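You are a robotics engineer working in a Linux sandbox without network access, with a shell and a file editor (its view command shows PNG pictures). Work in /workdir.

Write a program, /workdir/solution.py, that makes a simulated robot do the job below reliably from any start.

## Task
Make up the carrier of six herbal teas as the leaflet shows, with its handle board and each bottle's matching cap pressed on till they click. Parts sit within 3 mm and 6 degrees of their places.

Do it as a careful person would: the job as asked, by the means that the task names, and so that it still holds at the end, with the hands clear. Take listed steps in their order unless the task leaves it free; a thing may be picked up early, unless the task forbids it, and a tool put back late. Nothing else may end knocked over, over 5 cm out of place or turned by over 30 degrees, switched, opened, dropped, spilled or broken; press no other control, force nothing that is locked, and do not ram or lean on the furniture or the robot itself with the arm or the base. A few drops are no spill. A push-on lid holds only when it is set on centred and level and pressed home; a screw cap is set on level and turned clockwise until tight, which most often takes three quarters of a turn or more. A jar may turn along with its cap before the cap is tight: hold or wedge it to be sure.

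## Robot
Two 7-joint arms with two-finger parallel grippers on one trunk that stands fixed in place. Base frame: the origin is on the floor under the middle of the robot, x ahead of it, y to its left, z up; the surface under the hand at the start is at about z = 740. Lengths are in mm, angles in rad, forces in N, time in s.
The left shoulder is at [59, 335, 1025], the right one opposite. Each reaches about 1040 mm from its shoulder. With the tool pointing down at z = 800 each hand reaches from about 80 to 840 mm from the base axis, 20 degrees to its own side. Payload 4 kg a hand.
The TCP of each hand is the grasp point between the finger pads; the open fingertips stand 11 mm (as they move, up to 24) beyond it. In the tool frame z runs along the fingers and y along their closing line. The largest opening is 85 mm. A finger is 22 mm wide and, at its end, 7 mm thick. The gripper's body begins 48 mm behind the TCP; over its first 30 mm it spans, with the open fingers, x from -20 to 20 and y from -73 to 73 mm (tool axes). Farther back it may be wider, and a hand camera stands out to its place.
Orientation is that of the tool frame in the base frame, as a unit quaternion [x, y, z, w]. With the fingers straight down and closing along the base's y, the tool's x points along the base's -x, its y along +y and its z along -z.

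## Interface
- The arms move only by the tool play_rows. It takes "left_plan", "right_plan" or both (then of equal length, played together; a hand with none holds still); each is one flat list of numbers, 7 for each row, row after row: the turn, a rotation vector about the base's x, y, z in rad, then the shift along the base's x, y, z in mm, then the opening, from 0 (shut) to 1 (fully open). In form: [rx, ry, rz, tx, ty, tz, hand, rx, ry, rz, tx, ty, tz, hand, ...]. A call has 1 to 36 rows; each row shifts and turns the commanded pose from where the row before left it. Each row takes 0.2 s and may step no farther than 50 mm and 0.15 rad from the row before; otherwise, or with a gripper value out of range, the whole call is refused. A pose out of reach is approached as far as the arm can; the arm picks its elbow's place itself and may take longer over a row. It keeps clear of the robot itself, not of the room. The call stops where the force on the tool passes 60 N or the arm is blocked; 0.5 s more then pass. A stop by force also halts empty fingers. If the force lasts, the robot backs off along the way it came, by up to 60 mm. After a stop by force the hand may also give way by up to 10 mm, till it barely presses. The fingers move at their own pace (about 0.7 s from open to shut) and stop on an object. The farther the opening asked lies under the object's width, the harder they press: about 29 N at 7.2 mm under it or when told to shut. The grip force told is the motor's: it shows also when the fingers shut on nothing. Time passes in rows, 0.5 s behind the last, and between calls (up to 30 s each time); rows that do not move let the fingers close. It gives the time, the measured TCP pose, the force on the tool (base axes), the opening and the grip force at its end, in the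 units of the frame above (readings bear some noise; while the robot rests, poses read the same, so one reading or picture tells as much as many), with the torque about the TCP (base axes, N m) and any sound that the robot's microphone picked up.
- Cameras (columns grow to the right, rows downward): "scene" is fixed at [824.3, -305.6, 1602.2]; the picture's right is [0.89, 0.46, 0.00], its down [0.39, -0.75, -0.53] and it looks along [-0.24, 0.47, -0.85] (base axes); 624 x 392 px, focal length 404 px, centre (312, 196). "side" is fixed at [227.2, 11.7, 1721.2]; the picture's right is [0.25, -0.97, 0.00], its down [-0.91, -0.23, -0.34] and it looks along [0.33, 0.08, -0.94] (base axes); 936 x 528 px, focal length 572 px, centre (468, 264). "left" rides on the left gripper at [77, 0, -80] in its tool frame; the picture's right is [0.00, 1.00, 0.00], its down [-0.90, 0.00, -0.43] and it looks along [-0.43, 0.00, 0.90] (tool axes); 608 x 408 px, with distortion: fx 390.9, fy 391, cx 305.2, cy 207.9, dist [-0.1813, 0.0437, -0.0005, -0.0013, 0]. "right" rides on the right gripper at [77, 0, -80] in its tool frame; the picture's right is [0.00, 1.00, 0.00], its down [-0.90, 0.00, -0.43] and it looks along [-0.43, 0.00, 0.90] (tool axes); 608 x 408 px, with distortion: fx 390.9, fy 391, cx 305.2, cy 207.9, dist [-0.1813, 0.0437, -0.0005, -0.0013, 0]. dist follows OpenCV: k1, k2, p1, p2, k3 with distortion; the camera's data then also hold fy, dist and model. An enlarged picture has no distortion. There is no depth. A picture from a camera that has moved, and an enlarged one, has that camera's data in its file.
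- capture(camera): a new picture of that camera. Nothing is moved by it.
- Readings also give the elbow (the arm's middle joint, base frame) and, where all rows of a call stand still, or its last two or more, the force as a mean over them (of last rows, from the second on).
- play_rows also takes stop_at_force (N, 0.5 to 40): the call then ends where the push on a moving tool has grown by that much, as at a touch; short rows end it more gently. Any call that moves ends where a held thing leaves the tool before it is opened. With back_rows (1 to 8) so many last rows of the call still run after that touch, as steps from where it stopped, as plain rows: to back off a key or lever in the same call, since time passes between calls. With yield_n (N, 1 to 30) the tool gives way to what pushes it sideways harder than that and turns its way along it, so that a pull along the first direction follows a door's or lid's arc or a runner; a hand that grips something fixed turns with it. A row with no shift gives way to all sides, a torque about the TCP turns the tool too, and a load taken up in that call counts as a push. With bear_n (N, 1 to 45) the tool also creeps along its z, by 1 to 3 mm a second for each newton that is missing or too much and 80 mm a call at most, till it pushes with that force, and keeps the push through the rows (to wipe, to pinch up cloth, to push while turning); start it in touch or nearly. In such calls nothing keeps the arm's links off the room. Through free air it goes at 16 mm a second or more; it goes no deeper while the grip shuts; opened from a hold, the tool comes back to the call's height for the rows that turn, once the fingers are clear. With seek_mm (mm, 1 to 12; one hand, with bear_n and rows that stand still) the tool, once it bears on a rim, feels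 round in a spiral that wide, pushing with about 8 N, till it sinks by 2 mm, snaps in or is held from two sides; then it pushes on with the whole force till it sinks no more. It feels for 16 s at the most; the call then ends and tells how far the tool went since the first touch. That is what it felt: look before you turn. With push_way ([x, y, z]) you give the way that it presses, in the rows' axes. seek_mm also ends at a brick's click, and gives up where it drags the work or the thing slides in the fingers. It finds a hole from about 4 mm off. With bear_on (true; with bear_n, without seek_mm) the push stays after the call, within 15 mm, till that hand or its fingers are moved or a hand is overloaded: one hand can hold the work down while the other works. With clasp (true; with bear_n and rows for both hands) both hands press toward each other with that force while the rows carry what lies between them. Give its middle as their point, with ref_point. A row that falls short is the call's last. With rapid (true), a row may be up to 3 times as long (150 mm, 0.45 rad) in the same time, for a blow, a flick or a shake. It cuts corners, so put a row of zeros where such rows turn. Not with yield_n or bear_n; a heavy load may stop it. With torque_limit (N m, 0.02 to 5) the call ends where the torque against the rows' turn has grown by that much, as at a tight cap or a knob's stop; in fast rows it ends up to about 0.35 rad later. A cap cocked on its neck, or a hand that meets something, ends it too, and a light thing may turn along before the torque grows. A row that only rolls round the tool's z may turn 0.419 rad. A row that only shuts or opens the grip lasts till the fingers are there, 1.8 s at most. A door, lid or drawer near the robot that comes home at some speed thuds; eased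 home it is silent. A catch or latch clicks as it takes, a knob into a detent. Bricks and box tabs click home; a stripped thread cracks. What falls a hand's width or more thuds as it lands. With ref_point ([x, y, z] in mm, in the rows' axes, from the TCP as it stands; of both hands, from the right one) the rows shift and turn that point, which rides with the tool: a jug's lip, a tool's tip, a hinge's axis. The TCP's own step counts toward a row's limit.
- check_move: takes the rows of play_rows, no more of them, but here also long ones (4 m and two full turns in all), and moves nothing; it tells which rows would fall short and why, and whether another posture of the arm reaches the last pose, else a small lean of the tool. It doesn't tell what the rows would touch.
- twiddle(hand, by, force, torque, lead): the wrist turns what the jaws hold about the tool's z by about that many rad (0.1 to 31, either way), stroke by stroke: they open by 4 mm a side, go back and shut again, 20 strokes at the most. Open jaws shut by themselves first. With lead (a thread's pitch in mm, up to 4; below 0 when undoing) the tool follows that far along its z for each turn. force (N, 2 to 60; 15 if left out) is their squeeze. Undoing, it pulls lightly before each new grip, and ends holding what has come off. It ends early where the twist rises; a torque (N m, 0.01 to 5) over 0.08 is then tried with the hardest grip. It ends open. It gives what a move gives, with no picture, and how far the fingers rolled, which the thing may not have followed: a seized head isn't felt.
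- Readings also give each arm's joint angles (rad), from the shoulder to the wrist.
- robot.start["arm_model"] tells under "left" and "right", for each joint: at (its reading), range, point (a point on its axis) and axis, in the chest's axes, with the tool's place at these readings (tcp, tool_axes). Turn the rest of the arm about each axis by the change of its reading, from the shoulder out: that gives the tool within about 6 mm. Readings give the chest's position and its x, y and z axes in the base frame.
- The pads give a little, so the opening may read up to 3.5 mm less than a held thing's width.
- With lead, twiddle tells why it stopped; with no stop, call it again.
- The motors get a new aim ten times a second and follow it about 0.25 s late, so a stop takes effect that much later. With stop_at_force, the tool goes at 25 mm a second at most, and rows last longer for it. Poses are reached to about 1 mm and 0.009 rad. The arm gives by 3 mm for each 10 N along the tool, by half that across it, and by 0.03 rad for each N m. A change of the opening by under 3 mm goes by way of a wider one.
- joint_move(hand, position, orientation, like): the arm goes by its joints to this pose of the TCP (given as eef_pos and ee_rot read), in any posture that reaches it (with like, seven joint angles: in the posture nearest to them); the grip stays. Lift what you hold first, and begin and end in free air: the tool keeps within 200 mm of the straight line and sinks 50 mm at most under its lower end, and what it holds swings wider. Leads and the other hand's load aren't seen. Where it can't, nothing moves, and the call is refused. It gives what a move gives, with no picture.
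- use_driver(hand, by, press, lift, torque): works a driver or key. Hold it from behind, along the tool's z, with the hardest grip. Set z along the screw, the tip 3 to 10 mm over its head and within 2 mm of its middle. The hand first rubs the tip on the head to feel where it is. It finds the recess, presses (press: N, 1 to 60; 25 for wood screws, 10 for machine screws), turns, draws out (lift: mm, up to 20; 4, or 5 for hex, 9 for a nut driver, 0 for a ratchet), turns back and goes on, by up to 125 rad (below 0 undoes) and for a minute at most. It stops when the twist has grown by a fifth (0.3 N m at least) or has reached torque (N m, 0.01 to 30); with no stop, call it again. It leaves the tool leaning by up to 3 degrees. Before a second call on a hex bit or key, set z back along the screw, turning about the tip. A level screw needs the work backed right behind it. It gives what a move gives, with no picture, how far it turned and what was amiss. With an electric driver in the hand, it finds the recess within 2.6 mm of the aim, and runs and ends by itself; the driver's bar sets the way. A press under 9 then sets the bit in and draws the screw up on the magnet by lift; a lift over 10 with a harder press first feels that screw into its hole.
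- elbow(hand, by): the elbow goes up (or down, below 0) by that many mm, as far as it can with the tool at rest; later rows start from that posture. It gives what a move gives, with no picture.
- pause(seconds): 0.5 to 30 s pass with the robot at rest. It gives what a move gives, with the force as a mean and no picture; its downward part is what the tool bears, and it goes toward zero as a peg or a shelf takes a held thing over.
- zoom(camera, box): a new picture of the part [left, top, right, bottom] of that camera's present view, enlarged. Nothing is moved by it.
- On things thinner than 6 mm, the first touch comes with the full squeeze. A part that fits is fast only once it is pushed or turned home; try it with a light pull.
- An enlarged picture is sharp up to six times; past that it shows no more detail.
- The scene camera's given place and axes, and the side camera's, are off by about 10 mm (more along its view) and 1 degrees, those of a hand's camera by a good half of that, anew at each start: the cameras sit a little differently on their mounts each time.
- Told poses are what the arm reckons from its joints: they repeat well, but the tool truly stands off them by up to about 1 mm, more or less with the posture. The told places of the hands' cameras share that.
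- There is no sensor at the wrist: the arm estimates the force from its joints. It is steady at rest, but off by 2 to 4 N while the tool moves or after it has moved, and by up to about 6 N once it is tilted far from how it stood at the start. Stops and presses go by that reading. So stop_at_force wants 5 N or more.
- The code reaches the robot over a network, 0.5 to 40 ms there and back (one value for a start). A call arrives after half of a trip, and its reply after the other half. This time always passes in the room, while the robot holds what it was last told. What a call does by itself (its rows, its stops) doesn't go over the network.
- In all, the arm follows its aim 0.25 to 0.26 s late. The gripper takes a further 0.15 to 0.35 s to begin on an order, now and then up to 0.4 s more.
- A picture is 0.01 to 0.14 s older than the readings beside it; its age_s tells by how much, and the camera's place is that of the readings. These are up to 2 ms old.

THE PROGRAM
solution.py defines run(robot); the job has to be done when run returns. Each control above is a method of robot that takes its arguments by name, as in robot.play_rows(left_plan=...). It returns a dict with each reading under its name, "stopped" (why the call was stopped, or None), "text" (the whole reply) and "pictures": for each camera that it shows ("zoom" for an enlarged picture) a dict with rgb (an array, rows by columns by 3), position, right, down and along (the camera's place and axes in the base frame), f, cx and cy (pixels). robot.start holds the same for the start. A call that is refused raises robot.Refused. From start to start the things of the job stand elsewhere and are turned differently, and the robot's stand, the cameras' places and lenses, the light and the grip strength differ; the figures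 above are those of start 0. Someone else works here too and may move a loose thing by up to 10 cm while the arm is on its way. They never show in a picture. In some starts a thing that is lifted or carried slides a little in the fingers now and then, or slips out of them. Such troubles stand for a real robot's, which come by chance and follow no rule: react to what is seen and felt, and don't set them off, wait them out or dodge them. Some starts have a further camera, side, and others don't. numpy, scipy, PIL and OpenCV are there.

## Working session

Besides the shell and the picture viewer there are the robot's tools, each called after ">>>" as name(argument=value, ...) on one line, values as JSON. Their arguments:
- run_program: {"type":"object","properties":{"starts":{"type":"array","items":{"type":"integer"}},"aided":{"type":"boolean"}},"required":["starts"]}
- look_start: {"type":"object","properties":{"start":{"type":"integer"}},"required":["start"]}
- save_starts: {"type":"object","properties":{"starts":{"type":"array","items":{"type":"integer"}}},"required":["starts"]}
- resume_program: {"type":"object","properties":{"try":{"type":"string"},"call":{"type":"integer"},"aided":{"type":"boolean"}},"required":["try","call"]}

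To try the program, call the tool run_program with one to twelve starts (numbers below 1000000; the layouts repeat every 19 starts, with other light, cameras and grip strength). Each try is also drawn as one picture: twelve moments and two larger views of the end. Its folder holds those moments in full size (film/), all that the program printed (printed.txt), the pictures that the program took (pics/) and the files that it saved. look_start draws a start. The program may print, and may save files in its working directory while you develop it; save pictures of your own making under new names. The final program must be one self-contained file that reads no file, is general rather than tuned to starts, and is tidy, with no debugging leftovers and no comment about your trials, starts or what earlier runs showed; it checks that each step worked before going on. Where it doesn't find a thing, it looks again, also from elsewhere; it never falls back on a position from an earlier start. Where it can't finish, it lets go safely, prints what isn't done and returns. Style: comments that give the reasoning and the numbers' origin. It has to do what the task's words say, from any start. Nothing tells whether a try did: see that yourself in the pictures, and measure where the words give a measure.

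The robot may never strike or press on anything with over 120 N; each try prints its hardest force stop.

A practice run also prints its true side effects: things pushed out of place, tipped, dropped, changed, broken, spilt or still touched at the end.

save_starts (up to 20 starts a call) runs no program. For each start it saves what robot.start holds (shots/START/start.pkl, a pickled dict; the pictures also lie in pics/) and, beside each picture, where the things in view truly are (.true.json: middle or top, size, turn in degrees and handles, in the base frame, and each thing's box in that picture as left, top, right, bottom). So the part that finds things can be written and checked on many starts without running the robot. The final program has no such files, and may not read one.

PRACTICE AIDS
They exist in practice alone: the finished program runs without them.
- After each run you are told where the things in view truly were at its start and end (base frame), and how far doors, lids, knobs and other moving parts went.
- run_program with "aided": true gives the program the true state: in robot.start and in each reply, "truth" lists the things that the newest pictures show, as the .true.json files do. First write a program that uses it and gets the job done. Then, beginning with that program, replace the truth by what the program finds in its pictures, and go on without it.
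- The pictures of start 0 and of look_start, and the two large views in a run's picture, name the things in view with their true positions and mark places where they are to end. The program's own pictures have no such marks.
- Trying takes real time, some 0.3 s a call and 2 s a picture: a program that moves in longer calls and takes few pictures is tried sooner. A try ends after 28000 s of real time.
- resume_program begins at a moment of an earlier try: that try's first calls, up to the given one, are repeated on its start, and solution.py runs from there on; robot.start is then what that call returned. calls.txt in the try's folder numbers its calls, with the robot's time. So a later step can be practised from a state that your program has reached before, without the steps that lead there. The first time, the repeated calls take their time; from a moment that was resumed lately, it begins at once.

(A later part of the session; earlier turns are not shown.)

```bash
cd /workdir && cat dev/src/60_rescue.py
```

```text
# ---------------------------------------------------------------- getting parts back

# Where the worktop is scanned for a lost part; each scan covers some 200 mm round its site.
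SITES = [(730, -70), (650, 120), (560, -90), (680, -240), (690, 310), (500, 280), (470, 60), (500, -300)]
MEETING = np.array([460.0, -60, 1000])      # where a part changes hands, over the low caps
# The fingertips' pose in the part's frame, the point between the pads, the part's width there,
# how far past that point the pads' leading corner must get, how much deeper it may, and a cost.
Pinch = collections.namedtuple('Pinch', 'pose middle width least deeper cost')


def holds(kind):
    """Where a part can be held: the point between the pads, their closing line, the way in,
    the width, and how far past that point the pads must get and may get."""
    x, y, z = np.eye(3)
    turns = [spin(yaw) for yaw in range(0, 180, 15)]
    if kind in OUTLINE:
        rows = outline(kind)[::4]
        ways = [(row[:3] + 9 * way, y, way, 5, 9, 12) for row, way in zip(rows, np.cross(rows[:, 3:], y))
                if Thing(kind, at(0, 0, 0)).gaps(row[None, :3] - 3 * way)[0] > 0]
        # Flat, a divider is held across its height and the handle by the bar over its hole.
        height, width, half = (33, 66, 44) if kind == 'divider' else (160.5, 19, 22)
        return ways + [(shift * x + height * z, z, way, width, 0.5, 11)
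                       for shift in range(-half, half + 1, 11) for way in (y, -y)]
    if kind == 'bottle':
        ways = [(height * z, a @ y, side * a @ x, width, 9, 13) for a in turns for side in (1, -1)
                for height, width in ((25, 50.6), (45, 50.6), (58, 50.6), (72, 50.6), (119, 31))]
        return ways + [(118 * z, a @ y, -z, 31, 4, 5) for a in turns]
    ways = [(7.25 * z, a @ y, side * z, 38, 1, 5) for a in turns for side in (1, -1)]
    return ways + [(7.25 * z, z, side * a @ x, 14.5, -4, 2) for a in turns[::2] for side in (1, -1)]


@functools.lru_cache(maxsize=None)
def pinches(kind):
    """All ways to hold a part: each hold, with the fingers leaning about their closing line."""
    found = []
    for middle, line, way, width, least, most in holds(kind):
        for lean in np.radians([0, 12, -12, 24, -24, 36, -36, 46, -46] + [4, -4, 8, -8] * (least < 1)):
            fingers = turn(lean * line) @ way
            tips = middle + fingers * (least - 11 * abs(np.sin(lean))) / np.cos(lean)
            # The farther the weight hangs from the pads, the sooner the part swings in them.
            cost = abs(lean) + norm(middle - 0.45 * HEIGHT[kind] * UP) / HEIGHT[kind]
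            for closing in (line, -line):
                axes = np.column_stack([np.cross(closing, fingers), closing, fingers])
                found.append(Pinch((tips, axes), middle, width, least, most - least, cost))
    return found


def spread(pinch):
    """The opening on the way in."""
    return round(pinch.width + (14 if pinch.width == 5 else 10))


def closed(pinch):
    """The tool's pose in the part's frame once the fingers are shut."""
    return backed(pinch.pose, tip(pinch.width))


def reaching(pinch):
    """Points of the open hand at a pinch and on its way in."""
    points = hand_points(spread(pinch))
    return np.vstack([place(backed(pinch.pose, tip(spread(pinch)) + back), points) for back in (0, 15, 45)])


def upright(pinch):
    """Whether the part can be set on its foot from that pinch, the wrist leaning by 47 degrees at most."""
    return pinch.pose[1][2, 2] < -0.68 and abs(pinch.pose[1][2, 1]) < 0.1


def bare(views, points):
    """Whether a third of the views that have these points of the worktop show it grey and
    without an edge; in the others something may stand before it."""
    votes = []
    for view in views:
        uv = view.pixels(points)
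        if view.sees(uv).all():
            rise = max(np.abs(view.read(view.rgb, uv + d) - view.read(view.rgb, uv - d)).mean(1).max()
                       for d in 2 * np.eye(2))
            votes.append(rise < 22 and shares(view.read(view.rgb, uv))['grey'] > 0.97)
    return len(votes) and np.mean(votes) > 0.3


class Rescuer(Bench):
    """Finds a part that has fallen, however it lies, and stands it on the worktop again."""

    def __init__(self, robot):
        super().__init__(robot)
        self.lost = None    # where a part was last seen or felt
        self.vain = 0       # searches of the whole worktop that found nothing
        self.tried = []     # grips on fallen parts: the tool's pose, the part's middle
        self.refused = []   # places where the load could not be set down

    def scan(self, x, y):
        """A view from above a site, and the points of all that stands out in it."""
        hand, x = self.left if y > -110 else self.right, np.clip(x, 520, 720)
        self.park(self.other(hand))
        views = [self.look_from(hand, x + dx, min(y, 360) + dy, 1110, 25 if x > 600 else 15)
                 for dx, dy in ((0, 0), (40, 0), (0, 40), (-40, 0), (0, -40))]
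        return views[0], stereo(views)

    def seek(self, kind, colour):
        """Scans where a part was lost and then all over, each time from other places.
        Gives the part and the cloud of all else."""
        views, clouds = list(self.views), []
        known = [t for t in self.things() if t not in self.unseen]

        def look(site, poses=()):
            view, points = self.scan(*site)
            views.append(view)
            clouds.append(points)
            return find_fallen(nearest(views, view.eye, 6), points, kind, colour, known, poses)

        for site in ([] if self.lost is None else [self.lost[:2]]) + SITES:
            site = np.add(site, ((0, 0), (-35, 55), (35, -55))[self.vain % 3])
            thing, agree = look(site)
            dbg('seek', kind, site, '%.2f' % agree, thing.middle() if agree else '')
            if agree > 0.4 and norm(thing.middle()[:2] - site) > 70:
                thing, agree = look(thing.middle()[:2], [thing.pose])
            if agree > (0.42 if kind == 'bottle' else 0.52):        # glass shows its edges less well
                dbg('FOUND', thing, '%.2f' % agree, thing.middle(), 'tilt %.0f' % np.degrees(angle(thing.pose[1][:, 2], UP)))
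                cloud = np.vstack(clouds)
                cloud = cloud[cloud[:, 2] > TABLE + 7]
                return thing, cloud[np.min([t.gaps(cloud) for t in known + [thing]], 0) > 5]
        self.vain += 1
        raise Setback(f'no {Thing(kind, None, colour)} was found')

    def pick_ways(self, thing, cloud):
        """The pinches that a hand can get to, as (cost, hand, pinch), the best first."""
        tree, alone, ways = cKDTree(cloud), Thing(thing.kind, at(0, 0, 0)), []
        for pinch in pinches(thing.kind):
            pose = join(thing.pose, closed(pinch))
            tilt = angle(pose[1][:, 2], -UP)
            hands = [hand for hand in (self.left, self.right)
                     if tilt < 1.05 and hand.spare(raised(pose, 10)) > 0 and hand.strain(pose) < 1]
            points = reaching(pinch) if hands else None
            if not hands or alone.gaps(points).min() < 1:
                continue
            points = place(thing.pose, points)
            unknown = tree.query(points, distance_upper_bound=12)[0].min() - 1.5
            room, lowest = min(self.clearance(points, thing), unknown), points[:, 2].min()
            if room > 0.3 and lowest > TABLE - 1.5:
                tried = sum(norm(pose[0] - p) + 40 * norm(pose[1] - a) < 25 for (p, a), _ in self.tried)
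                cost = pinch.cost + tilt + 3 / min(room, 8) + 2 * tried + 1.5 * (not upright(pinch))
                if thing.kind == 'bottle':
                    # Held beside its middle, a full bottle swings down in the pads as it is lifted.
                    cost += (norm((place(thing.pose, pinch.middle) - thing.middle())[:2]) / 30) ** 2
                elif thing.kind in OUTLINE and lowest < TABLE + 5:
                    # Where the worktop stops the fingers, leaning pads hold a board by their corners only.
                    cost += 10 * tilt
                ways += [(cost + hand.strain(pose) + 10 / (10 + hand.spare(pose)), hand, pinch)
                         for hand in hands]
        return sorted(ways, key=FIRST)

    def meeting(self, giver, kind, given):
        """How the other hand can take over so that it can stand the part up: its pinch,
        and the part's pose in the air in which both wrists are most at ease."""
        taker, alone, ways = self.other(giver), Thing(kind, at(0, 0, 0)), []
        held = closed(given)
        tree = cKDTree(np.vstack([place(held, hand_points(round(given.width))), reaching(given)]))
        for pinch in filter(upright, pinches(kind)):
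            points = reaching(pinch)
            between = angle(held[1][:, 2], pinch.pose[1][:, 2])
            room = tree.query(points, distance_upper_bound=30)[0].min() if between > 1.2 else 0
            if room > (6 if kind == 'cap' else 9) and alone.gaps(points).min() > 1:
                ways.append((pinch.cost + 20 / min(room, 30), pinch))
        found = [(np.inf, None, None)]
        for (cost, pinch), yaw in itertools.product(sorted(ways, key=FIRST)[:12], (-30, 0, 30)):
            across = unit(pinch.pose[1][:, 2] - held[1][:, 2])      # toward the giver's wrist
            side = spin(yaw) @ [0, 1 if giver is self.left else -1, 0]
            level = Rot.align_vectors([side], [across])[0].as_matrix()
            for roll in np.radians(np.arange(0, 360, 20)):
                axes = turn(roll * side) @ level
                pose = MEETING - axes @ (held[0] + pinch.pose[0]) / 2, axes
                tools = join(pose, held), join(pose, closed(pinch))
                strain = max(giver.strain(tools[0]), taker.strain(tools[1]))
                rising = max(t[1][2, 2] for t in tools)
                # An open bottle's mouth never points down.
                if strain < 1 and rising < 0.1 and (kind != 'bottle' or axes[2, 2] > -0.1):
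                    found.append((cost + 2 * strain + rising, pinch, pose))
        return min(found, key=FIRST)[1:]

    def close_on(self, hand, thing, pinch):
        """From 45 mm before a pinch: looks, feels its way in as deep as it may, and grips."""
        giver = self.other(hand)
        view = hand.look()
        if giver.load is thing:
            view = view.without(giver.fingers(giver.pose))
        pose, agree = fit_freely([view], thing.kind, thing.pose, 2.0, 0.0)
        dbg('close_on', thing, pose[0] - thing.pose[0], '%.2f' % agree)
        if agree < 0.2:
            raise Setback(f'the {thing} has moved', thing.middle())
        thing.pose = pose if agree > 0.4 else thing.pose
        tips = join(thing.pose, pinch.pose)
        way, ready = tips[1][:, 2], backed(tips, tip(spread(pinch)))
        hand.go(backed(ready, 35), pace=15)
        touched = hand.feel(7, (27, 3), (8 + pinch.deeper, 1), way=way)
        short = (ready[0] - hand.pose[0]) @ way
        dbg('felt', touched, '%.1f' % short)
        if short > (1.0 if 0 < pinch.least < 1 else 2.5):
            raise Setback(f'the fingers touched something on the way to the {thing}', thing.middle())
        # The tips swing forward as the fingers close.
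        hand.go(backed(hand.pose if touched else hand.aim, tip(pinch.width) - tip(spread(pinch))), pace=10)
        hand.grip(0)
        for back in (5, 3) if pinch.width == 5 else ():
            if hand.opening > pinch.width + 3:      # the pads hold what it leans on too: a shallower grip
                dbg('SHALLOWER', hand.opening)
                hand.grip(hand.opening + 4)
                hand.go(backed(hand.aim, back), pace=10)
                hand.grip(0)
        if abs(hand.opening - pinch.width) > 3.8:
            raise Setback(f'the fingers missed the {thing}', thing.middle())
        # The pads have squared the part and brought it to their middle.
        hold = undo(backed(pinch.pose, (tips[0] - hand.pose[0]) @ way))
        hand.load, hand.hold, hand.width, hand.first = thing, hold, pinch.width, None
        hand.source = None if upright(pinch) else hand.pose

    def review(self, hand):
        """Looks with both cameras how the load really sits: it may have swung about the
        closing line, which the holder's alone can't tell. Gives that swing in rad."""
        own, load = hand.look(), hand.load
        views = own, self.other(hand).look().without(hand.fingers(own.tool))
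        pivot = join(own.tool, at(0, 0, tip(hand.width) - 10))
        within = join(undo(pivot), join(own.tool, hand.hold))

        def edges(eye):
            rows = silhouette(load.kind, place(undo(within), eye))
            return np.c_[place(within, rows[:, :3]), rows[:, 3:] @ within[1].T]

        # In doubt, it has not swung, or only a little.
        fits = []
        for swing in np.arange(-0.75, 0.8, 0.15):
            start = join(pivot, (np.zeros(3), turn((0, swing, 0))))
            start = nudge(views[1], edges, None, start, lattice((8, 2), 0, (8, 2), 0, (0.06, 0.03), 0))
            pose, agree = fit(views, edges, None, start, (2, 0.7, 2, 0.01, 0.05, 0.01))
            fits.append((pose, agree - 0.15 * abs(swing)))
        fits.append((pivot, fit(views, edges, None, pivot, (1, 0.7, 1, 0.01, 0.01, 0.01))[1] + 0.04))
        pose, agree = max(fits, key=SECOND)
        dbg('review', load, '%.2f' % agree, place(undo(pivot), pose[0]), np.degrees(rotvec(pivot[1].T @ pose[1])))
        shift, axes = join(undo(pivot), pose if agree > 0.33 else pivot)
        swing = rotvec(axes) * (0, 1, 0)
        load.pose = join(join(pivot, (shift * (1, 0, 1), turn(swing))), within)
        hand.hold = join(undo(own.tool), load.pose)
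        return abs(swing[1])

    def hand_over(self, giver, given):
        """The other hand takes the load over in the air. If the load
        has swung in the pads, the meeting is planned anew."""
        taker, thing = self.other(giver), giver.load
        for last in (False, False, True):
            given = given._replace(pose=backed(undo(giver.hold), -tip(given.width)))
            pinch, pose = self.meeting(giver, thing.kind, given)
            if not pinch:
                raise Setback(f'the {thing} cannot change hands as it is held')
            self.travel(giver, giver.carrying(pose))
            ready = backed(join(pose, pinch.pose), tip(spread(pinch)))
            taker.sweep(taker.route(taker.aim, backed(ready, 130))[1:], opening=spread(pinch), pace=30)
            if self.review(giver) < 0.15 or last:
                break
            self.park(taker)
        taker.go(backed(join(thing.pose, pinch.pose), tip(spread(pinch)) + 45), pace=20)
        self.close_on(taker, thing, pinch)
        giver.let_go(min(WIDE, giver.width + 14))
        giver.go(backed(giver.aim, 30), backed(giver.aim, 110), pace=15)
        self.park(giver)

    def spots(self, hand):
        """Free places on the worktop for the load, those with most room round them first.
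        Places from which it is hard to take again come last."""
        load = hand.load
        foot = np.unique(load.points()[:, :2].round(), axis=0) @ np.eye(2, 3)
        places = lattice((165, 15), (315, 15), (180, 15)) + (585, 115, 0)       # x, y, yaw within reach
        feet = np.einsum('kij,nj->kni', spin(places[:, 2:])[:, :2], foot) + places[:, None, :2]
        # The gripper passes over the caps and the rack, but needs room beside taller things.
        others = np.vstack([hull for t in self.things() for hull in t.hulls()])
        tall = others[others[:, 2] > TABLE + 30]
        low, high = (cKDTree(some[:, :2]).query(feet)[0].min(1) for some in (others, tall))
        far = norm(places[:, :2] - hand.aim[0][:2], axis=1)
        cost = 50 / np.clip(low, 1, 30) + 250 / np.clip(high, 1, 110) + far / 300
        around = (foot[:, None] + lattice((8, 4), (8, 4), 0)).reshape(-1, 3)
        fingers, awkward = hand_points(round(hand.width + 20)), []
        for k in np.argsort(cost + 99 * (low < 11))[:min(2500, (low >= 11).sum())]:
            pose = at(*places[k, :2], TABLE, places[k, 2])
            there = hand.carrying(pose)
            if (hand.spare(raised(there, 30)) > 0 and hand.strain(there) < 1
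                    and bare(self.views, place(pose, around)) and self.clearance(place(there, fingers)) > 6):
                if len(awkward) < 150 and not self.handy(Thing(load.kind, pose, load.colour)):
                    awkward.append(pose)
                else:
                    yield pose
        yield from awkward

    def touch_down(self, hand, pose):
        """Lowers the load by touch to a pose; True if it gets there. On a
        cap, or on the rack's rails, it would stand 14 mm higher."""
        hand.go(raised(hand.carrying(pose), 28), pace=20)
        hand.feel(7, (10, 3), (28, 1.5))
        over = (join(hand.pose, hand.hold)[0] - pose[0])[2]
        dbg('stood %.1f' % over)
        hand.go(hand.pose)
        return over < 11

    def leave(self, hand, pose):
        """Lets go of the load at a pose, and draws the fingers back till none of it is between them."""
        load, points = hand.load, hand.load_points()
        depth = tip(hand.width) - points[np.abs(points[:, 0]) < 25, 2].min(initial=0)
        hand.let_go(hand.width + 20)
        load.pose = pose
        self.loose.append(load)
        clear = backed(hand.aim, np.clip(depth + 8, 25, 80))
        hand.go(clear, hand.within_reach(raised(clear, 20)), pace=12)

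    def set_down(self, hand):
        """Stands the load on the worktop, a board on its edge. A place where that
        fails is not tried again, be it out of reach or not free after all."""
        untried = (p for p in self.spots(hand) if all(apart(p, other) > 60 for other in self.refused))
        for touches, pose in enumerate(untried):
            dbg('set_down', hand.load, pose[0], heading(pose[1][:, 0]))
            self.refused.append(pose)
            there = hand.carrying(pose)
            self.travel(hand, hand.within_reach(raised(there, 30)), above=True)
            hand.go(hand.within_reach(raised(there, 60)), pace=20)
            if self.touch_down(hand, pose) or touches > 2:
                self.refused = []
                self.leave(hand, pose)
                return
        raise Setback(f'there is no free place for the {hand.load}')

    def put_back(self, hand):
        """Puts a board back in its slot of the rack. That has less play than the arm has
        error, so it is felt for; each touch on the rails shows how far the arm is off."""
        pose, off = hand.load.pose, 0.0
        self.travel(hand, raised(hand.carrying(pose), 30), above=True)
        for miss in (0, 0, -0.4, 0.4, -0.8, 0.8) * 3:
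            if self.touch_down(hand, join(pose, at(0, miss - off, 0))):
                self.leave(hand, pose)
                return
            off += (place(undo(pose), place(hand.pose, hand.hold[0]))[1] - miss) / 2
        raise Setback(f'the {hand.load} does not go back into the rack')

    def lay_back(self, hand):
        """Lays the load where and as it was picked up, by touch."""
        self.travel(hand, hand.within_reach(raised(hand.source, 40)))
        hand.feel(7, (45, 2))
        hand.let_go(min(WIDE, hand.width + 10))
        hand.go(backed(hand.pose, 45), pace=12)

    def best_way(self, thing, cloud):
        """The hand and pinch for a part, if there is one from which it can be stood up."""
        for _, hand, pinch in self.pick_ways(thing, cloud)[:12]:
            if upright(pinch) or self.meeting(hand, thing.kind, pinch)[0]:
                return hand, pinch
        return None, None

    def press_on(self, hand, tips, opening, force):
        """Brings the fingertips down on something by touch; tips is their pose on it."""
        self.park(self.other(hand))
        self.travel(hand, hand.within_reach(raised(backed(tips, tip(opening)), 25)), opening)
        return hand.feel(force, (12, 3), (34, 1.0))

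    def slides(self, thing, cloud, opening):
        """Ways to draw a part aside, as (hand, its fingertips' pose, shift), those that end on
        open worktop first. It may shove caps on its way, but nothing else."""
        body, tree = place(thing.pose, thing.points()), cKDTree(cloud)
        others = [t for t in self.things() if t is not thing and t.kind != 'cap']
        plan = cKDTree(np.vstack([cloud] + [hull for t in others for hull in t.hulls()])[:, :2])

        def hits(points):
            return ((np.min([t.gaps(points) for t in others], 0) < -2) | (tree.query(points)[0] < 2.5)).sum()

        def crowding(shift):
            x, y, _ = thing.middle() + shift
            afar = max(0, abs(x - 580) - 120) + max(0, abs(y - 100) - 280)  # from where the hands work well
            near = np.exp(-plan.query((body + shift)[:, :2])[0] / 25).mean()
            return near + (afar + norm(shift) / 3) / 300

        def can_draw(hand, tips, way):
            poses = [backed((tips[0] + s, tips[1]), tip(opening)) for s in (*way[::3], way[-1])]
            if any(hand.spare(raised(pose, 25)) < 0 or hand.strain(pose) > 1 for pose in poses):
                return False
            points = np.vstack([place(raised(pose, 7), hand_points(opening)) for pose in poses])
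            return (self.clearance(points, thing) > 2
                    and tree.query(points, distance_upper_bound=4)[0].min() > 3)

        tops = thing.middle() + np.outer((0, 35, -35) if thing.kind in OUTLINE else (0,), thing.pose[1][:, 0])
        tops[:, 2] = [body[norm((body - top)[:, :2], axis=1) < 22, 2].max() for top in tops]
        grips = [(hand, (top, tool(yaw, tilt))) for top in tops for tilt in (5, 15, 25, 35)
                 for yaw in (0, -30, 30, -60, 60) for hand in (self.left, self.right)]
        at_first = hits(body)
        for shift in sorted((s for s in lattice((135, 15), (135, 15), 0) if norm(s) > 25), key=crowding):
            way = np.outer(np.linspace(0, 1, int(norm(shift) / 5)), shift)
            if all(hits(body + s) <= at_first + 2 for s in way):
                yield from itertools.islice(((*grip, shift) for grip in grips if can_draw(*grip, way)), 1)

    def draw_aside(self, thing, cloud):
        """Draws a part, with the fingertips pressed on its top, to where it can be gripped."""
        opening, here = 30 * (thing.kind in OUTLINE), thing.pose
        ways = list(itertools.islice(self.slides(thing, cloud, opening), 30))
        if not ways:
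            raise Setback(f'the {thing} cannot be gripped as it lies', thing.middle())

        def cost(way):
            thing.pose = here[0] + way[2], here[1]
            if thing.kind in OUTLINE and abs(here[1][2, 1]) > 0.9:
                thing.pose = laid_flat(thing)
            return min(map(FIRST, self.pick_ways(thing, cloud)), default=99)

        hand, tips, shift = ways[np.argmin([cost(way) + rank / 30 for rank, way in enumerate(ways)])]
        thing.pose = here[0] + shift, here[1]
        dbg('DRAW', hand.side, thing, tips[0], shift, len(ways))
        self.lost = thing.middle()
        if self.press_on(hand, tips, opening, 7):
            rows = int(norm(shift) / 5)
            hand.play([(STILL, shift / rows)] * rows, bear_n=8)
        hand.play([(STILL, 6 * UP)] * 4)
        hand.rebase()       # the tool has crept to keep its push

    def make_room(self, thing, cloud):
        """Moves away a standing part that bars a pinch, or else the fallen part itself."""
        loose, self.loose = self.loose, []
        pinch = self.best_way(thing, cloud)[1]
        self.loose = loose
        if pinch and loose:
            points = place(thing.pose, reaching(pinch))
            barring = min(loose, key=lambda t: t.gaps(points).min())
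            if barring.gaps(points).min() < 1 and self.best_way(barring, cloud)[1]:
                self.loose.remove(barring)
                self.fallen.append(barring)
                return self.rescue(barring, cloud)
        return self.draw_aside(thing, cloud)

    def rescue(self, thing, cloud):
        """Picks a part up as it lies, changes hands if it can't be stood up so, and sets it down.
        Two grips that failed at one place mean that something unseen is in the way."""
        hand, pinch = self.best_way(thing, cloud)
        if not pinch:
            self.make_room(thing, cloud)
            return
        if sum(norm(thing.middle() - middle) < 12 for _, middle in self.tried) % 3 == 2:
            self.tried.append((thing.pose, thing.middle()))
            self.draw_aside(thing, cloud)
            return
        ready = backed(join(thing.pose, pinch.pose), tip(spread(pinch)))
        dbg('RESCUE', hand.side, pinch.middle, pinch.width, 'tilt %.0f' % np.degrees(angle(ready[1][:, 2], -UP)), '' if upright(pinch) else 'handover')
        self.tried.append((join(thing.pose, closed(pinch)), thing.middle()))
        self.park(self.other(hand))
        self.travel(hand, hand.within_reach(backed(ready, 45)), spread(pinch))
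        self.close_on(hand, thing, pinch)
        self.fallen.remove(thing)
        hand.feel(25, (25, 3), way=UP)      # gently, as it may be caught under something
        if not upright(pinch):
            self.hand_over(hand, pinch)
            hand = self.other(hand)
        self.set_down(hand)
        self.park(hand)
```

```bash
cd /workdir && cat dev/src/70_job.py
```

```text
# ---------------------------------------------------------------- the job

# How far above its seat a part's foot meets the first thing that it could catch on.
ENTRY = {'divider': 54.0, 'handle': 66.0, 'bottle': 66.0, 'cap': 10.5}
# Where a part is tried if it catches: a board has only 1 mm of play along its length.
MISSES = (0, 0), (0, 0), (-1.3, 0), (1.3, 0), (-2.6, 0), (2.6, 0), (0, 1.5), (0, -1.5)
SLIDE = 12.0        # how far a part may have slid down in the fingers unseen
ATTEMPTS = 30       # rounds of trying or putting right for one step


class Job(Rescuer):
    """Takes the parts that stand ready and puts them in their seats."""

    def __init__(self, robot):
        super().__init__(robot)
        self.upset = False  # after a setback, till all that is needed stands ready again
        self.awkward = []   # standing parts, once for each time that they could not be taken
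        self.retaken = []   # boards that were found standing at a new place

    def spot(self, hand, thing):
        """Looks at a loose part from close by; it must be about where it was,
        and no bottle may have come to stand beside it."""
        views = [hand.look()]
        # From one height a cap looks just like a bottle's mouth, so the known caps are left out.
        caps = [hull for t in self.loose if t.kind == 'cap' for hull in t.hulls()]
        for bottle in find_bottles([views[0].without(caps)], thing.pose[0], 140, 0.75):
            if self.outside(bottle) and min(apart(bottle.pose, t.pose) for t in self.things()) > 15:
                raise Setback('a bottle has been moved')
        pose, agree = thing.fitted(views, sideways(9, 1, (0.06, 0.02) if thing.kind in OUTLINE else 0))
        dbg('spot', thing, pose[0], pose[0] - thing.pose[0], '%.2f' % agree)
        if agree < 0.5 or thing.kind == 'cap' and hollow(views, pose):
            raise Setback(f'the {thing} is not as it was', thing.pose[0])
        thing.pose = pose

    def settle(self, hand, thing, reach):
        """A last look at a part between or just under the fingers."""
        view = hand.look()
        ways = lattice((1.5 if thing.kind in OUTLINE else reach, 0.75), (reach, 0.75), 0, 0, 0, 0)
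        pose, agree = thing.fitted([view], ways, 0.7)
        dbg('settle', thing, pose[0] - thing.pose[0], '%.2f' % agree)
        if agree < 0.45:
            raise Setback(f'the {thing} has been moved', thing.pose[0])
        thing.pose = pose
        return view

    def sight_carrier(self, hand, view):
        """Finds the carrier's rim again, less what the load and the parts in it hide.
        Someone may have moved it by 10 cm, so it is sought that far if it doesn't fit well."""
        view, before = view.without(hand.load.hulls()), self.carrier.pose

        def tried(pose):
            self.move_carrier(pose)
            clear = view.without(over_rim(self.placed + self.loose))
            return self.carrier.fitted([clear], sideways(6, 1, (0.03, 0.015)))

        pose, agree = tried(before)
        if agree < 0.7:
            yaws = heading(before[1][:, 0]) + np.arange(-45, 46, 1.5)
            for elsewhere, _ in search([view], RIM, WOOD, TABLE, before[0], 120, yaws, 2):
                found = tried(elsewhere)
                if found[1] > max(0.7, agree + 0.2):
                    pose, agree = found
        dbg('carrier', pose[0], '%.2f' % heading(pose[1][:, 0]), pose[0] - before[0], '%.2f' % agree)
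        self.move_carrier(pose if agree > 0.45 else before)
        if agree <= 0.45:
            raise Setback('the carrier is not where it was')

    def sight_load(self, hand, view, hold):
        """Where a bottle or cap is seen in the tool frame. Between the pads
        it can only slide along them and swing about the closing line."""
        load = hand.load
        pivot = np.array([0, 0, HEIGHT[load.kind] - 6]), np.eye(3)

        def edges(eye):
            return load.edges(eye + pivot[0]) - np.r_[pivot[0], 0, 0, 0]

        pose = join(join(view.tool, hold), pivot)
        slack = (3, 0.5, 3, 0.005, 0.08, 0.005)
        best = fit([view], edges, load.mix, pose, slack, 1.5)
        if best[1] < 0.7:
            pose = nudge(view, edges, load.mix, pose, lattice((8, 1), 0, (SLIDE, 1), 0, (0.36, 0.04), 0))
            again = fit([view], edges, load.mix, pose, slack, 1.5)
            best = again if again[1] > best[1] + 0.15 else best
        return join(undo(view.tool), join(best[0], undo(pivot))), best[1]

    def check_load(self, hand, view):
        """Follows a slide in the fingers. The change since the grip is used, so that what the
        fit always gets wrong drops out; a pixel or so comes with the changing light. A board
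        is seen edge-on and shows too little: there the touch tells."""
        load, (hold, first) = hand.load, hand.first
        if load.kind not in OUTLINE:
            seen, agree = self.sight_load(hand, view, first)
            then, now = join(view.tool, first), join(view.tool, seen)
            shape = load.edges(place(undo(then), view.eye))
            uv, left = view.across(place(then, shape[:, :3]), shape[:, 3:] @ then[1].T)
            gaps = ((view.pixels(place(now, shape[:, :3])) - uv) * left).sum(1)
            moved = (np.abs(gaps) * view.sees(uv)).max()
            slid = moved > 1.5 and agree > 0.4 and now[0][2] < then[0][2] + 2       # nothing slides upward
            hand.hold = join(join(seen, undo(first)), hold) if slid else hold
            dbg('load', load, '%.2f moved %.1f' % (agree, moved), place(undo(hold), hand.hold[0]), np.degrees(rotvec(hold[1].T @ hand.hold[1])), 'SLIDE' if slid else 'slide?' if moved > 1.5 else '')
        load.pose = join(view.tool, hand.hold)

    def take(self, hand, kind, colour, goal):
        """Grips the loose part of that sort that suits the goal best."""
        plans = [(self.choose(hand, t, goal), t) for t in self.loose if (t.kind, t.colour) == (kind, colour)]
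        if not plans:
            raise Setback(f'no {Thing(kind, goal, colour)} stands ready')
        plan, thing = min(plans, key=lambda found: found[0].cost)
        if plan.cost == np.inf:
            self.awkward += [thing] * 2
            raise Setback(f'there is no room to grip the {thing}')
        thing.pose, thing.turn = plan.here, goal[1].T @ plan.there[1]
        dbg('take', thing, thing.pose[0], 'cost %.1f yaw %.0f put %.0f tilt %.0f' % (plan[0], heading(thing.pose[1][:, 0]), heading(plan.there[1][:, 0]), np.degrees(angle(plan.grip[1][:, 2], -UP))))

        def over(height):
            return raised(join(thing.pose, plan.grip), height)

        self.awkward.append(thing)
        self.travel(hand, hand.within_reach(over(60)), OPENING[kind][0], above=True)
        self.spot(hand, thing)
        hand.go(over(28))
        self.settle(hand, thing, 6)
        hand.go(over(22))
        if hand.feel(8, (22, 4)):
            raise Setback(f'the fingers touched something on the way to the {thing}', thing.pose[0])
        hand.grip(0)
        if abs(hand.opening - WIDTH[kind]) > 3.8:       # the pads give by 3.5 mm at most
            raise Setback(f'the fingers missed the {thing}', thing.pose[0])
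        view = self.settle(hand, thing, 8)
        self.awkward.remove(thing)
        self.loose.remove(thing)
        hand.load, hand.width, hand.source = thing, WIDTH[kind], None
        hand.hold = join(undo(view.tool), thing.pose)
        if kind in OUTLINE:     # only its top edge was seen; the pads have squared the rest to themselves
            top, axes = place(hand.hold, HEIGHT[kind] * UP), hand.hold[1]
            axes = turn(np.cross(axes[:, 1], (0, axes[1, 1], 0))) @ axes
            hand.hold = top - HEIGHT[kind] * axes[:, 2], axes
            thing.pose = join(view.tool, hand.hold)
        hand.first = hand.hold, None if kind in OUTLINE else self.sight_load(hand, view, hand.hold)[0]

    def target(self, hand, seat):
        """Looks at the load and at where it is to go; gives that pose."""
        view = hand.look()
        self.check_load(hand, view)
        self.sight_carrier(hand, view)
        goal = self.goal(seat)
        return goal[0], goal[1] @ hand.load.turn

    def mouth(self, hand, goal):
        """The cap's seat on the bottle as it really stands: it has 2 mm of play in its cell."""
        bottle = min((t for t in self.placed if t.kind == 'bottle'), key=lambda t: apart(t.pose, goal))
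        view = hand.look()
        self.check_load(hand, view)
        level = bottle.pose[0][2] + 140     # the handle's bar may hide the mouth; its hole does not
        hidden = [hull for t in self.placed if t.kind == 'handle' for hull in t.hulls(level)]
        pose, agree = bottle.fitted([view.without(hand.load.hulls() + hidden)], sideways(5, 0.5))
        dbg('mouth', pose[0], pose[0] - bottle.pose[0], '%.2f' % agree)
        if agree < 0.5:
            raise Setback(f'the mouth of the {bottle} was not made out')
        bottle.pose, bottle.seat = pose, join(undo(self.carrier.pose), pose)
        return place(pose, (0, 0, CAPPED)), goal[1]

    def line_up(self, hand):
        """Corrects where the handle's foot is held to be along the carrier. The other camera
        has both in one picture and face on, so that no camera's error comes between them."""
        load, view = hand.load, self.other(hand).look().without(hand.fingers(hand.pose))
        rim, sure = self.carrier.fitted([view.without(load.hulls())], sideways(6, 1, (0.03, 0.015)))
        expected = join(rim, join(undo(self.carrier.pose), load.pose))
        edges = functools.partial(silhouette, load.kind)
        start = nudge(view, edges, None, expected, lattice((8, 1), 0, (6, 2), 0, (0.02, 0.02), 0))
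        pose, agree = fit([view], edges, None, start, (3, 0.5, 3, 0, 0.01, 0))
        shift, axes = join(undo(expected), pose)
        dbg('line_up %.2f %.2f' % (agree, sure), shift, np.degrees(rotvec(axes)))
        if min(agree, sure) > 0.5:
            hand.hold = join(hand.hold, (shift * (1, 0, 0), axes))

    def lower(self, hand, goal):
        """Lowers the load from just over its entry by touch; True if it is home. The stop
        comes a quarter second late, so the rows are short where a touch is likely."""
        kind = hand.load.kind

        def short():
            return (join(hand.pose, hand.hold)[0] - goal[0])[2]

        hand.clicked = False
        legs = [(30, 1.0)] if kind == 'cap' else [(25.5, 1.5), (ENTRY[kind] - 25, 4), (21, 1.5)]
        hand.feel(7, *legs)
        dbg('lowered %.1f' % short(), hand.clicked, (hand.stopped or '')[:50])
        # A snap takes some force, and a divider may drag in its grooves. That force is
        # only used once the part is well in: at its entry, a stop means that it has caught.
        stiff = {'cap': short() < 7, 'handle': short() < SLIDE + 6, 'divider': 2 < short() < ENTRY[kind] - 15}
        if stiff.get(kind) and not hand.clicked:
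            hand.feel(22, (max(short(), 0) + 10, 1.0))
            dbg('pressed %.1f' % short(), hand.clicked, (hand.stopped or '')[:50])
        home = hand.clicked if kind in ('cap', 'handle') else short() < SLIDE
        hand.play([(STILL, max(0.0, (hand.pose[0] - hand.aim[0])[2]) * UP)])      # takes the push off
        return home

    def seat(self, thing, goal):
        thing.pose, thing.seat = goal, join(undo(self.carrier.pose), goal)
        self.placed.append(thing)

    def put(self, hand, seat):
        """Brings the load to its seat, lets go and looks whether it is there."""
        load, kind = hand.load, hand.load.kind
        # A bottle comes down 10 mm off the handle; a cap waits over the handle, where
        # the camera sees the mouth past it.
        aside = {'bottle': (10 * np.sign(seat[0]), 0, 0), 'cap': (-35, 0, 44)}.get(kind, (0, 0, 0))
        over, clear = (ENTRY[kind] + height for height in ((8, 60) if kind == 'cap' else (SLIDE, 16)))

        def waiting(goal):
            pose = goal[0] + self.carrier.pose[1] @ aside + (ENTRY[kind] + 18) * UP, goal[1]
            return hand.within_reach(hand.carrying(pose))

        # The right hand comes leaning in from the side, and has its best view short of the carrier.
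        goal, rightward = self.goal(seat), hand is self.right
        short = goal[0] - [0, 110 * rightward, 0], goal[1] @ load.turn
        self.travel(hand, waiting(short), above=True)
        for _ in range(3):
            before = self.carrier.pose
            goal = self.target(hand, seat)
            self.travel(hand, waiting(goal), above=True)
            if apart(before, self.carrier.pose) < 15:
                break
        for caught, miss in enumerate(MISSES):
            if kind == 'cap':
                goal = self.mouth(hand, goal)
                hand.go(hand.carrying(raised(goal, clear)), pace=20)
            else:
                hand.go(waiting(goal), pace=20)
                goal = self.target(hand, seat)
            if caught and kind == 'handle':
                self.line_up(hand)
            aim = place(goal, (*miss, 0)), goal[1]
            hand.go(hand.carrying(raised(aim, over)), pace=15)
            if self.lower(hand, goal):
                break
            hand.go(hand.carrying(raised(aim, clear)), waiting(goal), pace=10)
            if kind == 'handle':
                # A swing of one degree puts its foot 3 mm off, and only its face shows that.
                x, y, _ = goal[0] + (-170, 70 if rightward else -70, 0)
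                self.look_from(self.other(hand), x, y, 1190, 45)
                self.review(hand)
        else:
            raise Setback(f'the {load} does not go in')
        hand.load = None
        self.seat(load, goal)
        hand.grip(OPENING[kind][1])
        hand.go(raised(hand.aim, 20), raised(hand.aim, 68), pace=20)
        pose, agree = load.fitted([hand.look()], sideways(4, 0.5))
        dbg('placed', load, pose[0] - goal[0], '%.2f' % agree)
        if not hand.clicked and (agree < 0.45 or norm(pose[0] - goal[0]) > 5):
            self.placed.remove(load)
            raise Setback(f'the {load} does not sit right', goal[0])

    def handle_bars(self, goal):
        """Whether the handle stands so close beside the dividers that the gripper,
        146 mm wide, has under 3 mm of room at each of them."""
        dividers = [t for t in self.loose if t.kind == 'divider']
        return (any(t.kind == 'handle' and apart(t.pose, d.pose) < 70 for t in self.loose for d in dividers)
                and min(self.choose(self.left, t, goal).cost for t in dividers) > 12)

    def clear_handle(self):
        """The right hand holds the handle out of the dividers' way till
        it is due: toward the robot, just over the caps."""
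        right, handle = self.right, next(t for t in self.loose if t.kind == 'handle')
        self.park(self.left)
        self.take(right, 'handle', None, self.goal(HANDLE) if self.user('handle') is right else handle.pose)
        self.travel(right, (right.aim[0] + (-120, -85, 28), right.aim[1]))

    def ready_handle(self, hand):
        """Clears the way for the hand that puts the handle in, and gives it back if the other holds it."""
        other = self.other(hand)
        if other.load:
            self.park(hand)
            self.put_back(other)
        self.park(other)
        # If it is held, it goes up nearer the carrier, away from the other job's things.
        back = hand.aim[0] + (0, 125, 0), hand.aim[1]
        if hand.load and self.clearance(place(back, hand.load_points())) > 12:
            hand.go(back, pace=30)

    def step(self, kind, colour, seat):
        hand = self.user(kind)
        if kind == 'divider' and self.handle_bars(self.goal(seat)):
            self.clear_handle()
        if kind == 'handle':
            self.ready_handle(hand)
        if not hand.load:
            self.take(hand, kind, colour, self.goal(seat))
        self.put(hand, seat)
        if kind == 'handle':
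            self.park(self.right)

    def attempt(self, action, *arguments):
        """Runs an action; True if it went without a setback."""
        try:
            action(*arguments)
            return True
        except (Setback, self.robot.Refused) as setback:
            print('Setback:', str(setback)[:75])
            self.upset = True
            if getattr(setback, 'near', None) is not None:
                self.lost = setback.near
            return False

    def retire(self, hand):
        if hand.load and hand.source:
            self.lay_back(hand)
        elif hand.load:
            self.set_down(hand)
        self.park(hand)

    def clear_hands(self):
        """Draws both hands back from what they touch, sets down what they hold and parks them."""
        hands = sorted((self.left, self.right), key=lambda hand: hand.load is not None)
        for hand in hands:
            if not hand.load:
                hand.grip(min(WIDE, max(hand.ask, hand.opening + 15)))
                self.attempt(hand.go, hand.within_reach(backed(hand.aim, 30)))
        # If one can't get away, the other may have been in its way.
        for hand in [hand for hand in hands if not self.attempt(self.retire, hand)]:
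            self.retire(hand)

    def give_up(self, hand):
        """Lowers a load that found no free place till it rests on something, and lets go."""
        hand.feel(7, (place(hand.pose, hand.load_points())[:, 2].min() - TABLE + 10, 4))
        hand.let_go(min(WIDE, hand.width + 12))
        hand.go(hand.within_reach(backed(hand.pose, 60)), pace=12)
        self.park(hand)

    def dropped_home(self, thing, step):
        """Whether a part has dropped into the seat that was due. One that snaps in is pressed on."""
        goal, hand, snaps = self.goal(step[2]), self.user(thing.kind), thing.kind in ('handle', 'cap')
        if ((thing.kind, thing.colour) != step[:2] or angle(thing.pose[1][:, 2], UP) > 0.12
                or apart(thing.pose, goal) > 6 or not -6 < (thing.pose[0] - goal[0])[2] < 6 + 8 * snaps):
            return False
        if snaps:
            top = place(goal, (0, 0, HEIGHT[thing.kind]))
            self.press_on(hand, hand.within_reach(raised((top, tool(0, 0)), 4)), 0, 22)
            proud = place(hand.pose, hand_points(0))[:, 2].min() - top[2]
            dbg('PROUD', proud)
            hand.go(hand.within_reach(raised(hand.aim, 25)), pace=12)
            if proud > 3:
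                return False
        self.seat(thing, goal)
        return True

    def stuck(self):
        """The sort of a standing part that twice could not be taken where it is, if there is
        one. From now on it counts as fallen, so that it is moved to where there is room."""
        for thing in self.loose:
            elsewhere = [t for t in self.awkward if apart(thing.pose, t.pose) > 12]
            if len(self.awkward) - len(elsewhere) > 1:
                self.awkward, self.lost = elsewhere, thing.pose[0]
                self.loose.remove(thing)
                return [(thing.kind, thing.colour)]
        return []

    def recover(self, thorough):
        """After a setback: looks at everything anew and stands up one part, if one is needed.
        The handle may lie on others, so it comes early. A part that is not yet due can wait
        till others have made room, unless the step keeps failing: then it may be in the way."""
        wanted = STEPS[len(self.placed):]
        self.clear_hands()
        self.survey(wanted)
        stuck, missing = self.stuck(), self.missing(wanted)
        sorts = stuck + [sort for sort in missing if sort[0] == 'handle'] + self.missing(wanted[:1])
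        sorts += missing if thorough else []
        self.fallen = [t for t in self.fallen if (t.kind, t.colour) in set(missing) - set(sorts[:1])]
        self.upset = bool(sorts)
        if not sorts:
            return
        thing, cloud = self.seek(*sorts[0])
        body = place(thing.pose, thing.points())
        self.unseen = [t for t in self.unseen if (t.gaps(body) < 0).mean() < 0.15
                       and (t.kind != thing.kind or missing.count(sorts[0]) > 1)]
        if self.dropped_home(thing, wanted[0]):
            return
        stands = abs(thing.pose[0][2] - TABLE - 9) < 13 and angle(thing.pose[1][:, 2], UP) < 0.04
        new = not stuck and all(apart(thing.pose, t.pose) > 12 for t in self.retaken)
        if thing.kind in OUTLINE and stands and new and self.outside(thing) and self.handy(thing):
            # It stands, but the survey only looks for boards where they stood before.
            self.retaken.append(thing)
            self.loose.append(Thing(thing.kind, at(*thing.pose[0], heading(thing.pose[1][:, 0]))))
        else:
            self.fallen.append(thing)
            self.rescue(thing, cloud)

    def confirm(self):
        """A last look from above at the handle and the caps; each bottle is under its cap."""
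        x, y, _ = self.carrier.pose[0]
        views = [self.look_from(self.left, x + dx, y, 1120, tilt)
                 for dx, tilt in ((-50, 15), (0, 25), (50, 30))]
        self.park(self.left)
        for thing in self.placed:
            if thing.kind in ('cap', 'handle'):
                agree = max(thing.fitted([view], sideways(6, 1))[1] for view in views)
                dbg('final', thing, '%.2f' % agree)
                if agree < 0.45:
                    print(f'Not confirmed: the {thing} is not seen in its place')

    def begin(self):
        views = []
        if not self.left.posture:
            self.unfold(self.right)
            views = self.unfold(self.left)
        self.survey(STEPS, views)
        self.dot = self.find_dot()

    def work(self):
        """Takes the steps in their order, till all are done, one has used up
        its attempts, or a part has been sought all over three times in vain."""
        attempts, setbacks = collections.Counter(), collections.Counter()
        while len(self.placed) < len(STEPS) and attempts[len(self.placed)] < ATTEMPTS and self.vain < 3:
            due = len(self.placed)
            attempts[due] += 1
            if not self.dot:
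                self.attempt(self.begin)
            elif self.upset:
                self.attempt(self.recover, setbacks[due] > 1)
            elif not self.attempt(self.step, *STEPS[due]):
                setbacks[due] += 1
        if self.upset and not self.attempt(self.clear_hands):
            for hand in (self.left, self.right):
                if hand.load:
                    self.attempt(self.give_up, hand)
        if self.placed:
            self.attempt(self.confirm)
        left = collections.Counter(str(Thing(kind, None, colour))
                                   for kind, colour, _ in STEPS[len(self.placed):])
        print('Not done: ' + ', '.join(f'{count} {name}' for name, count in left.items()) if left else 'Done')


def run(robot):
    Job(robot).work()
```

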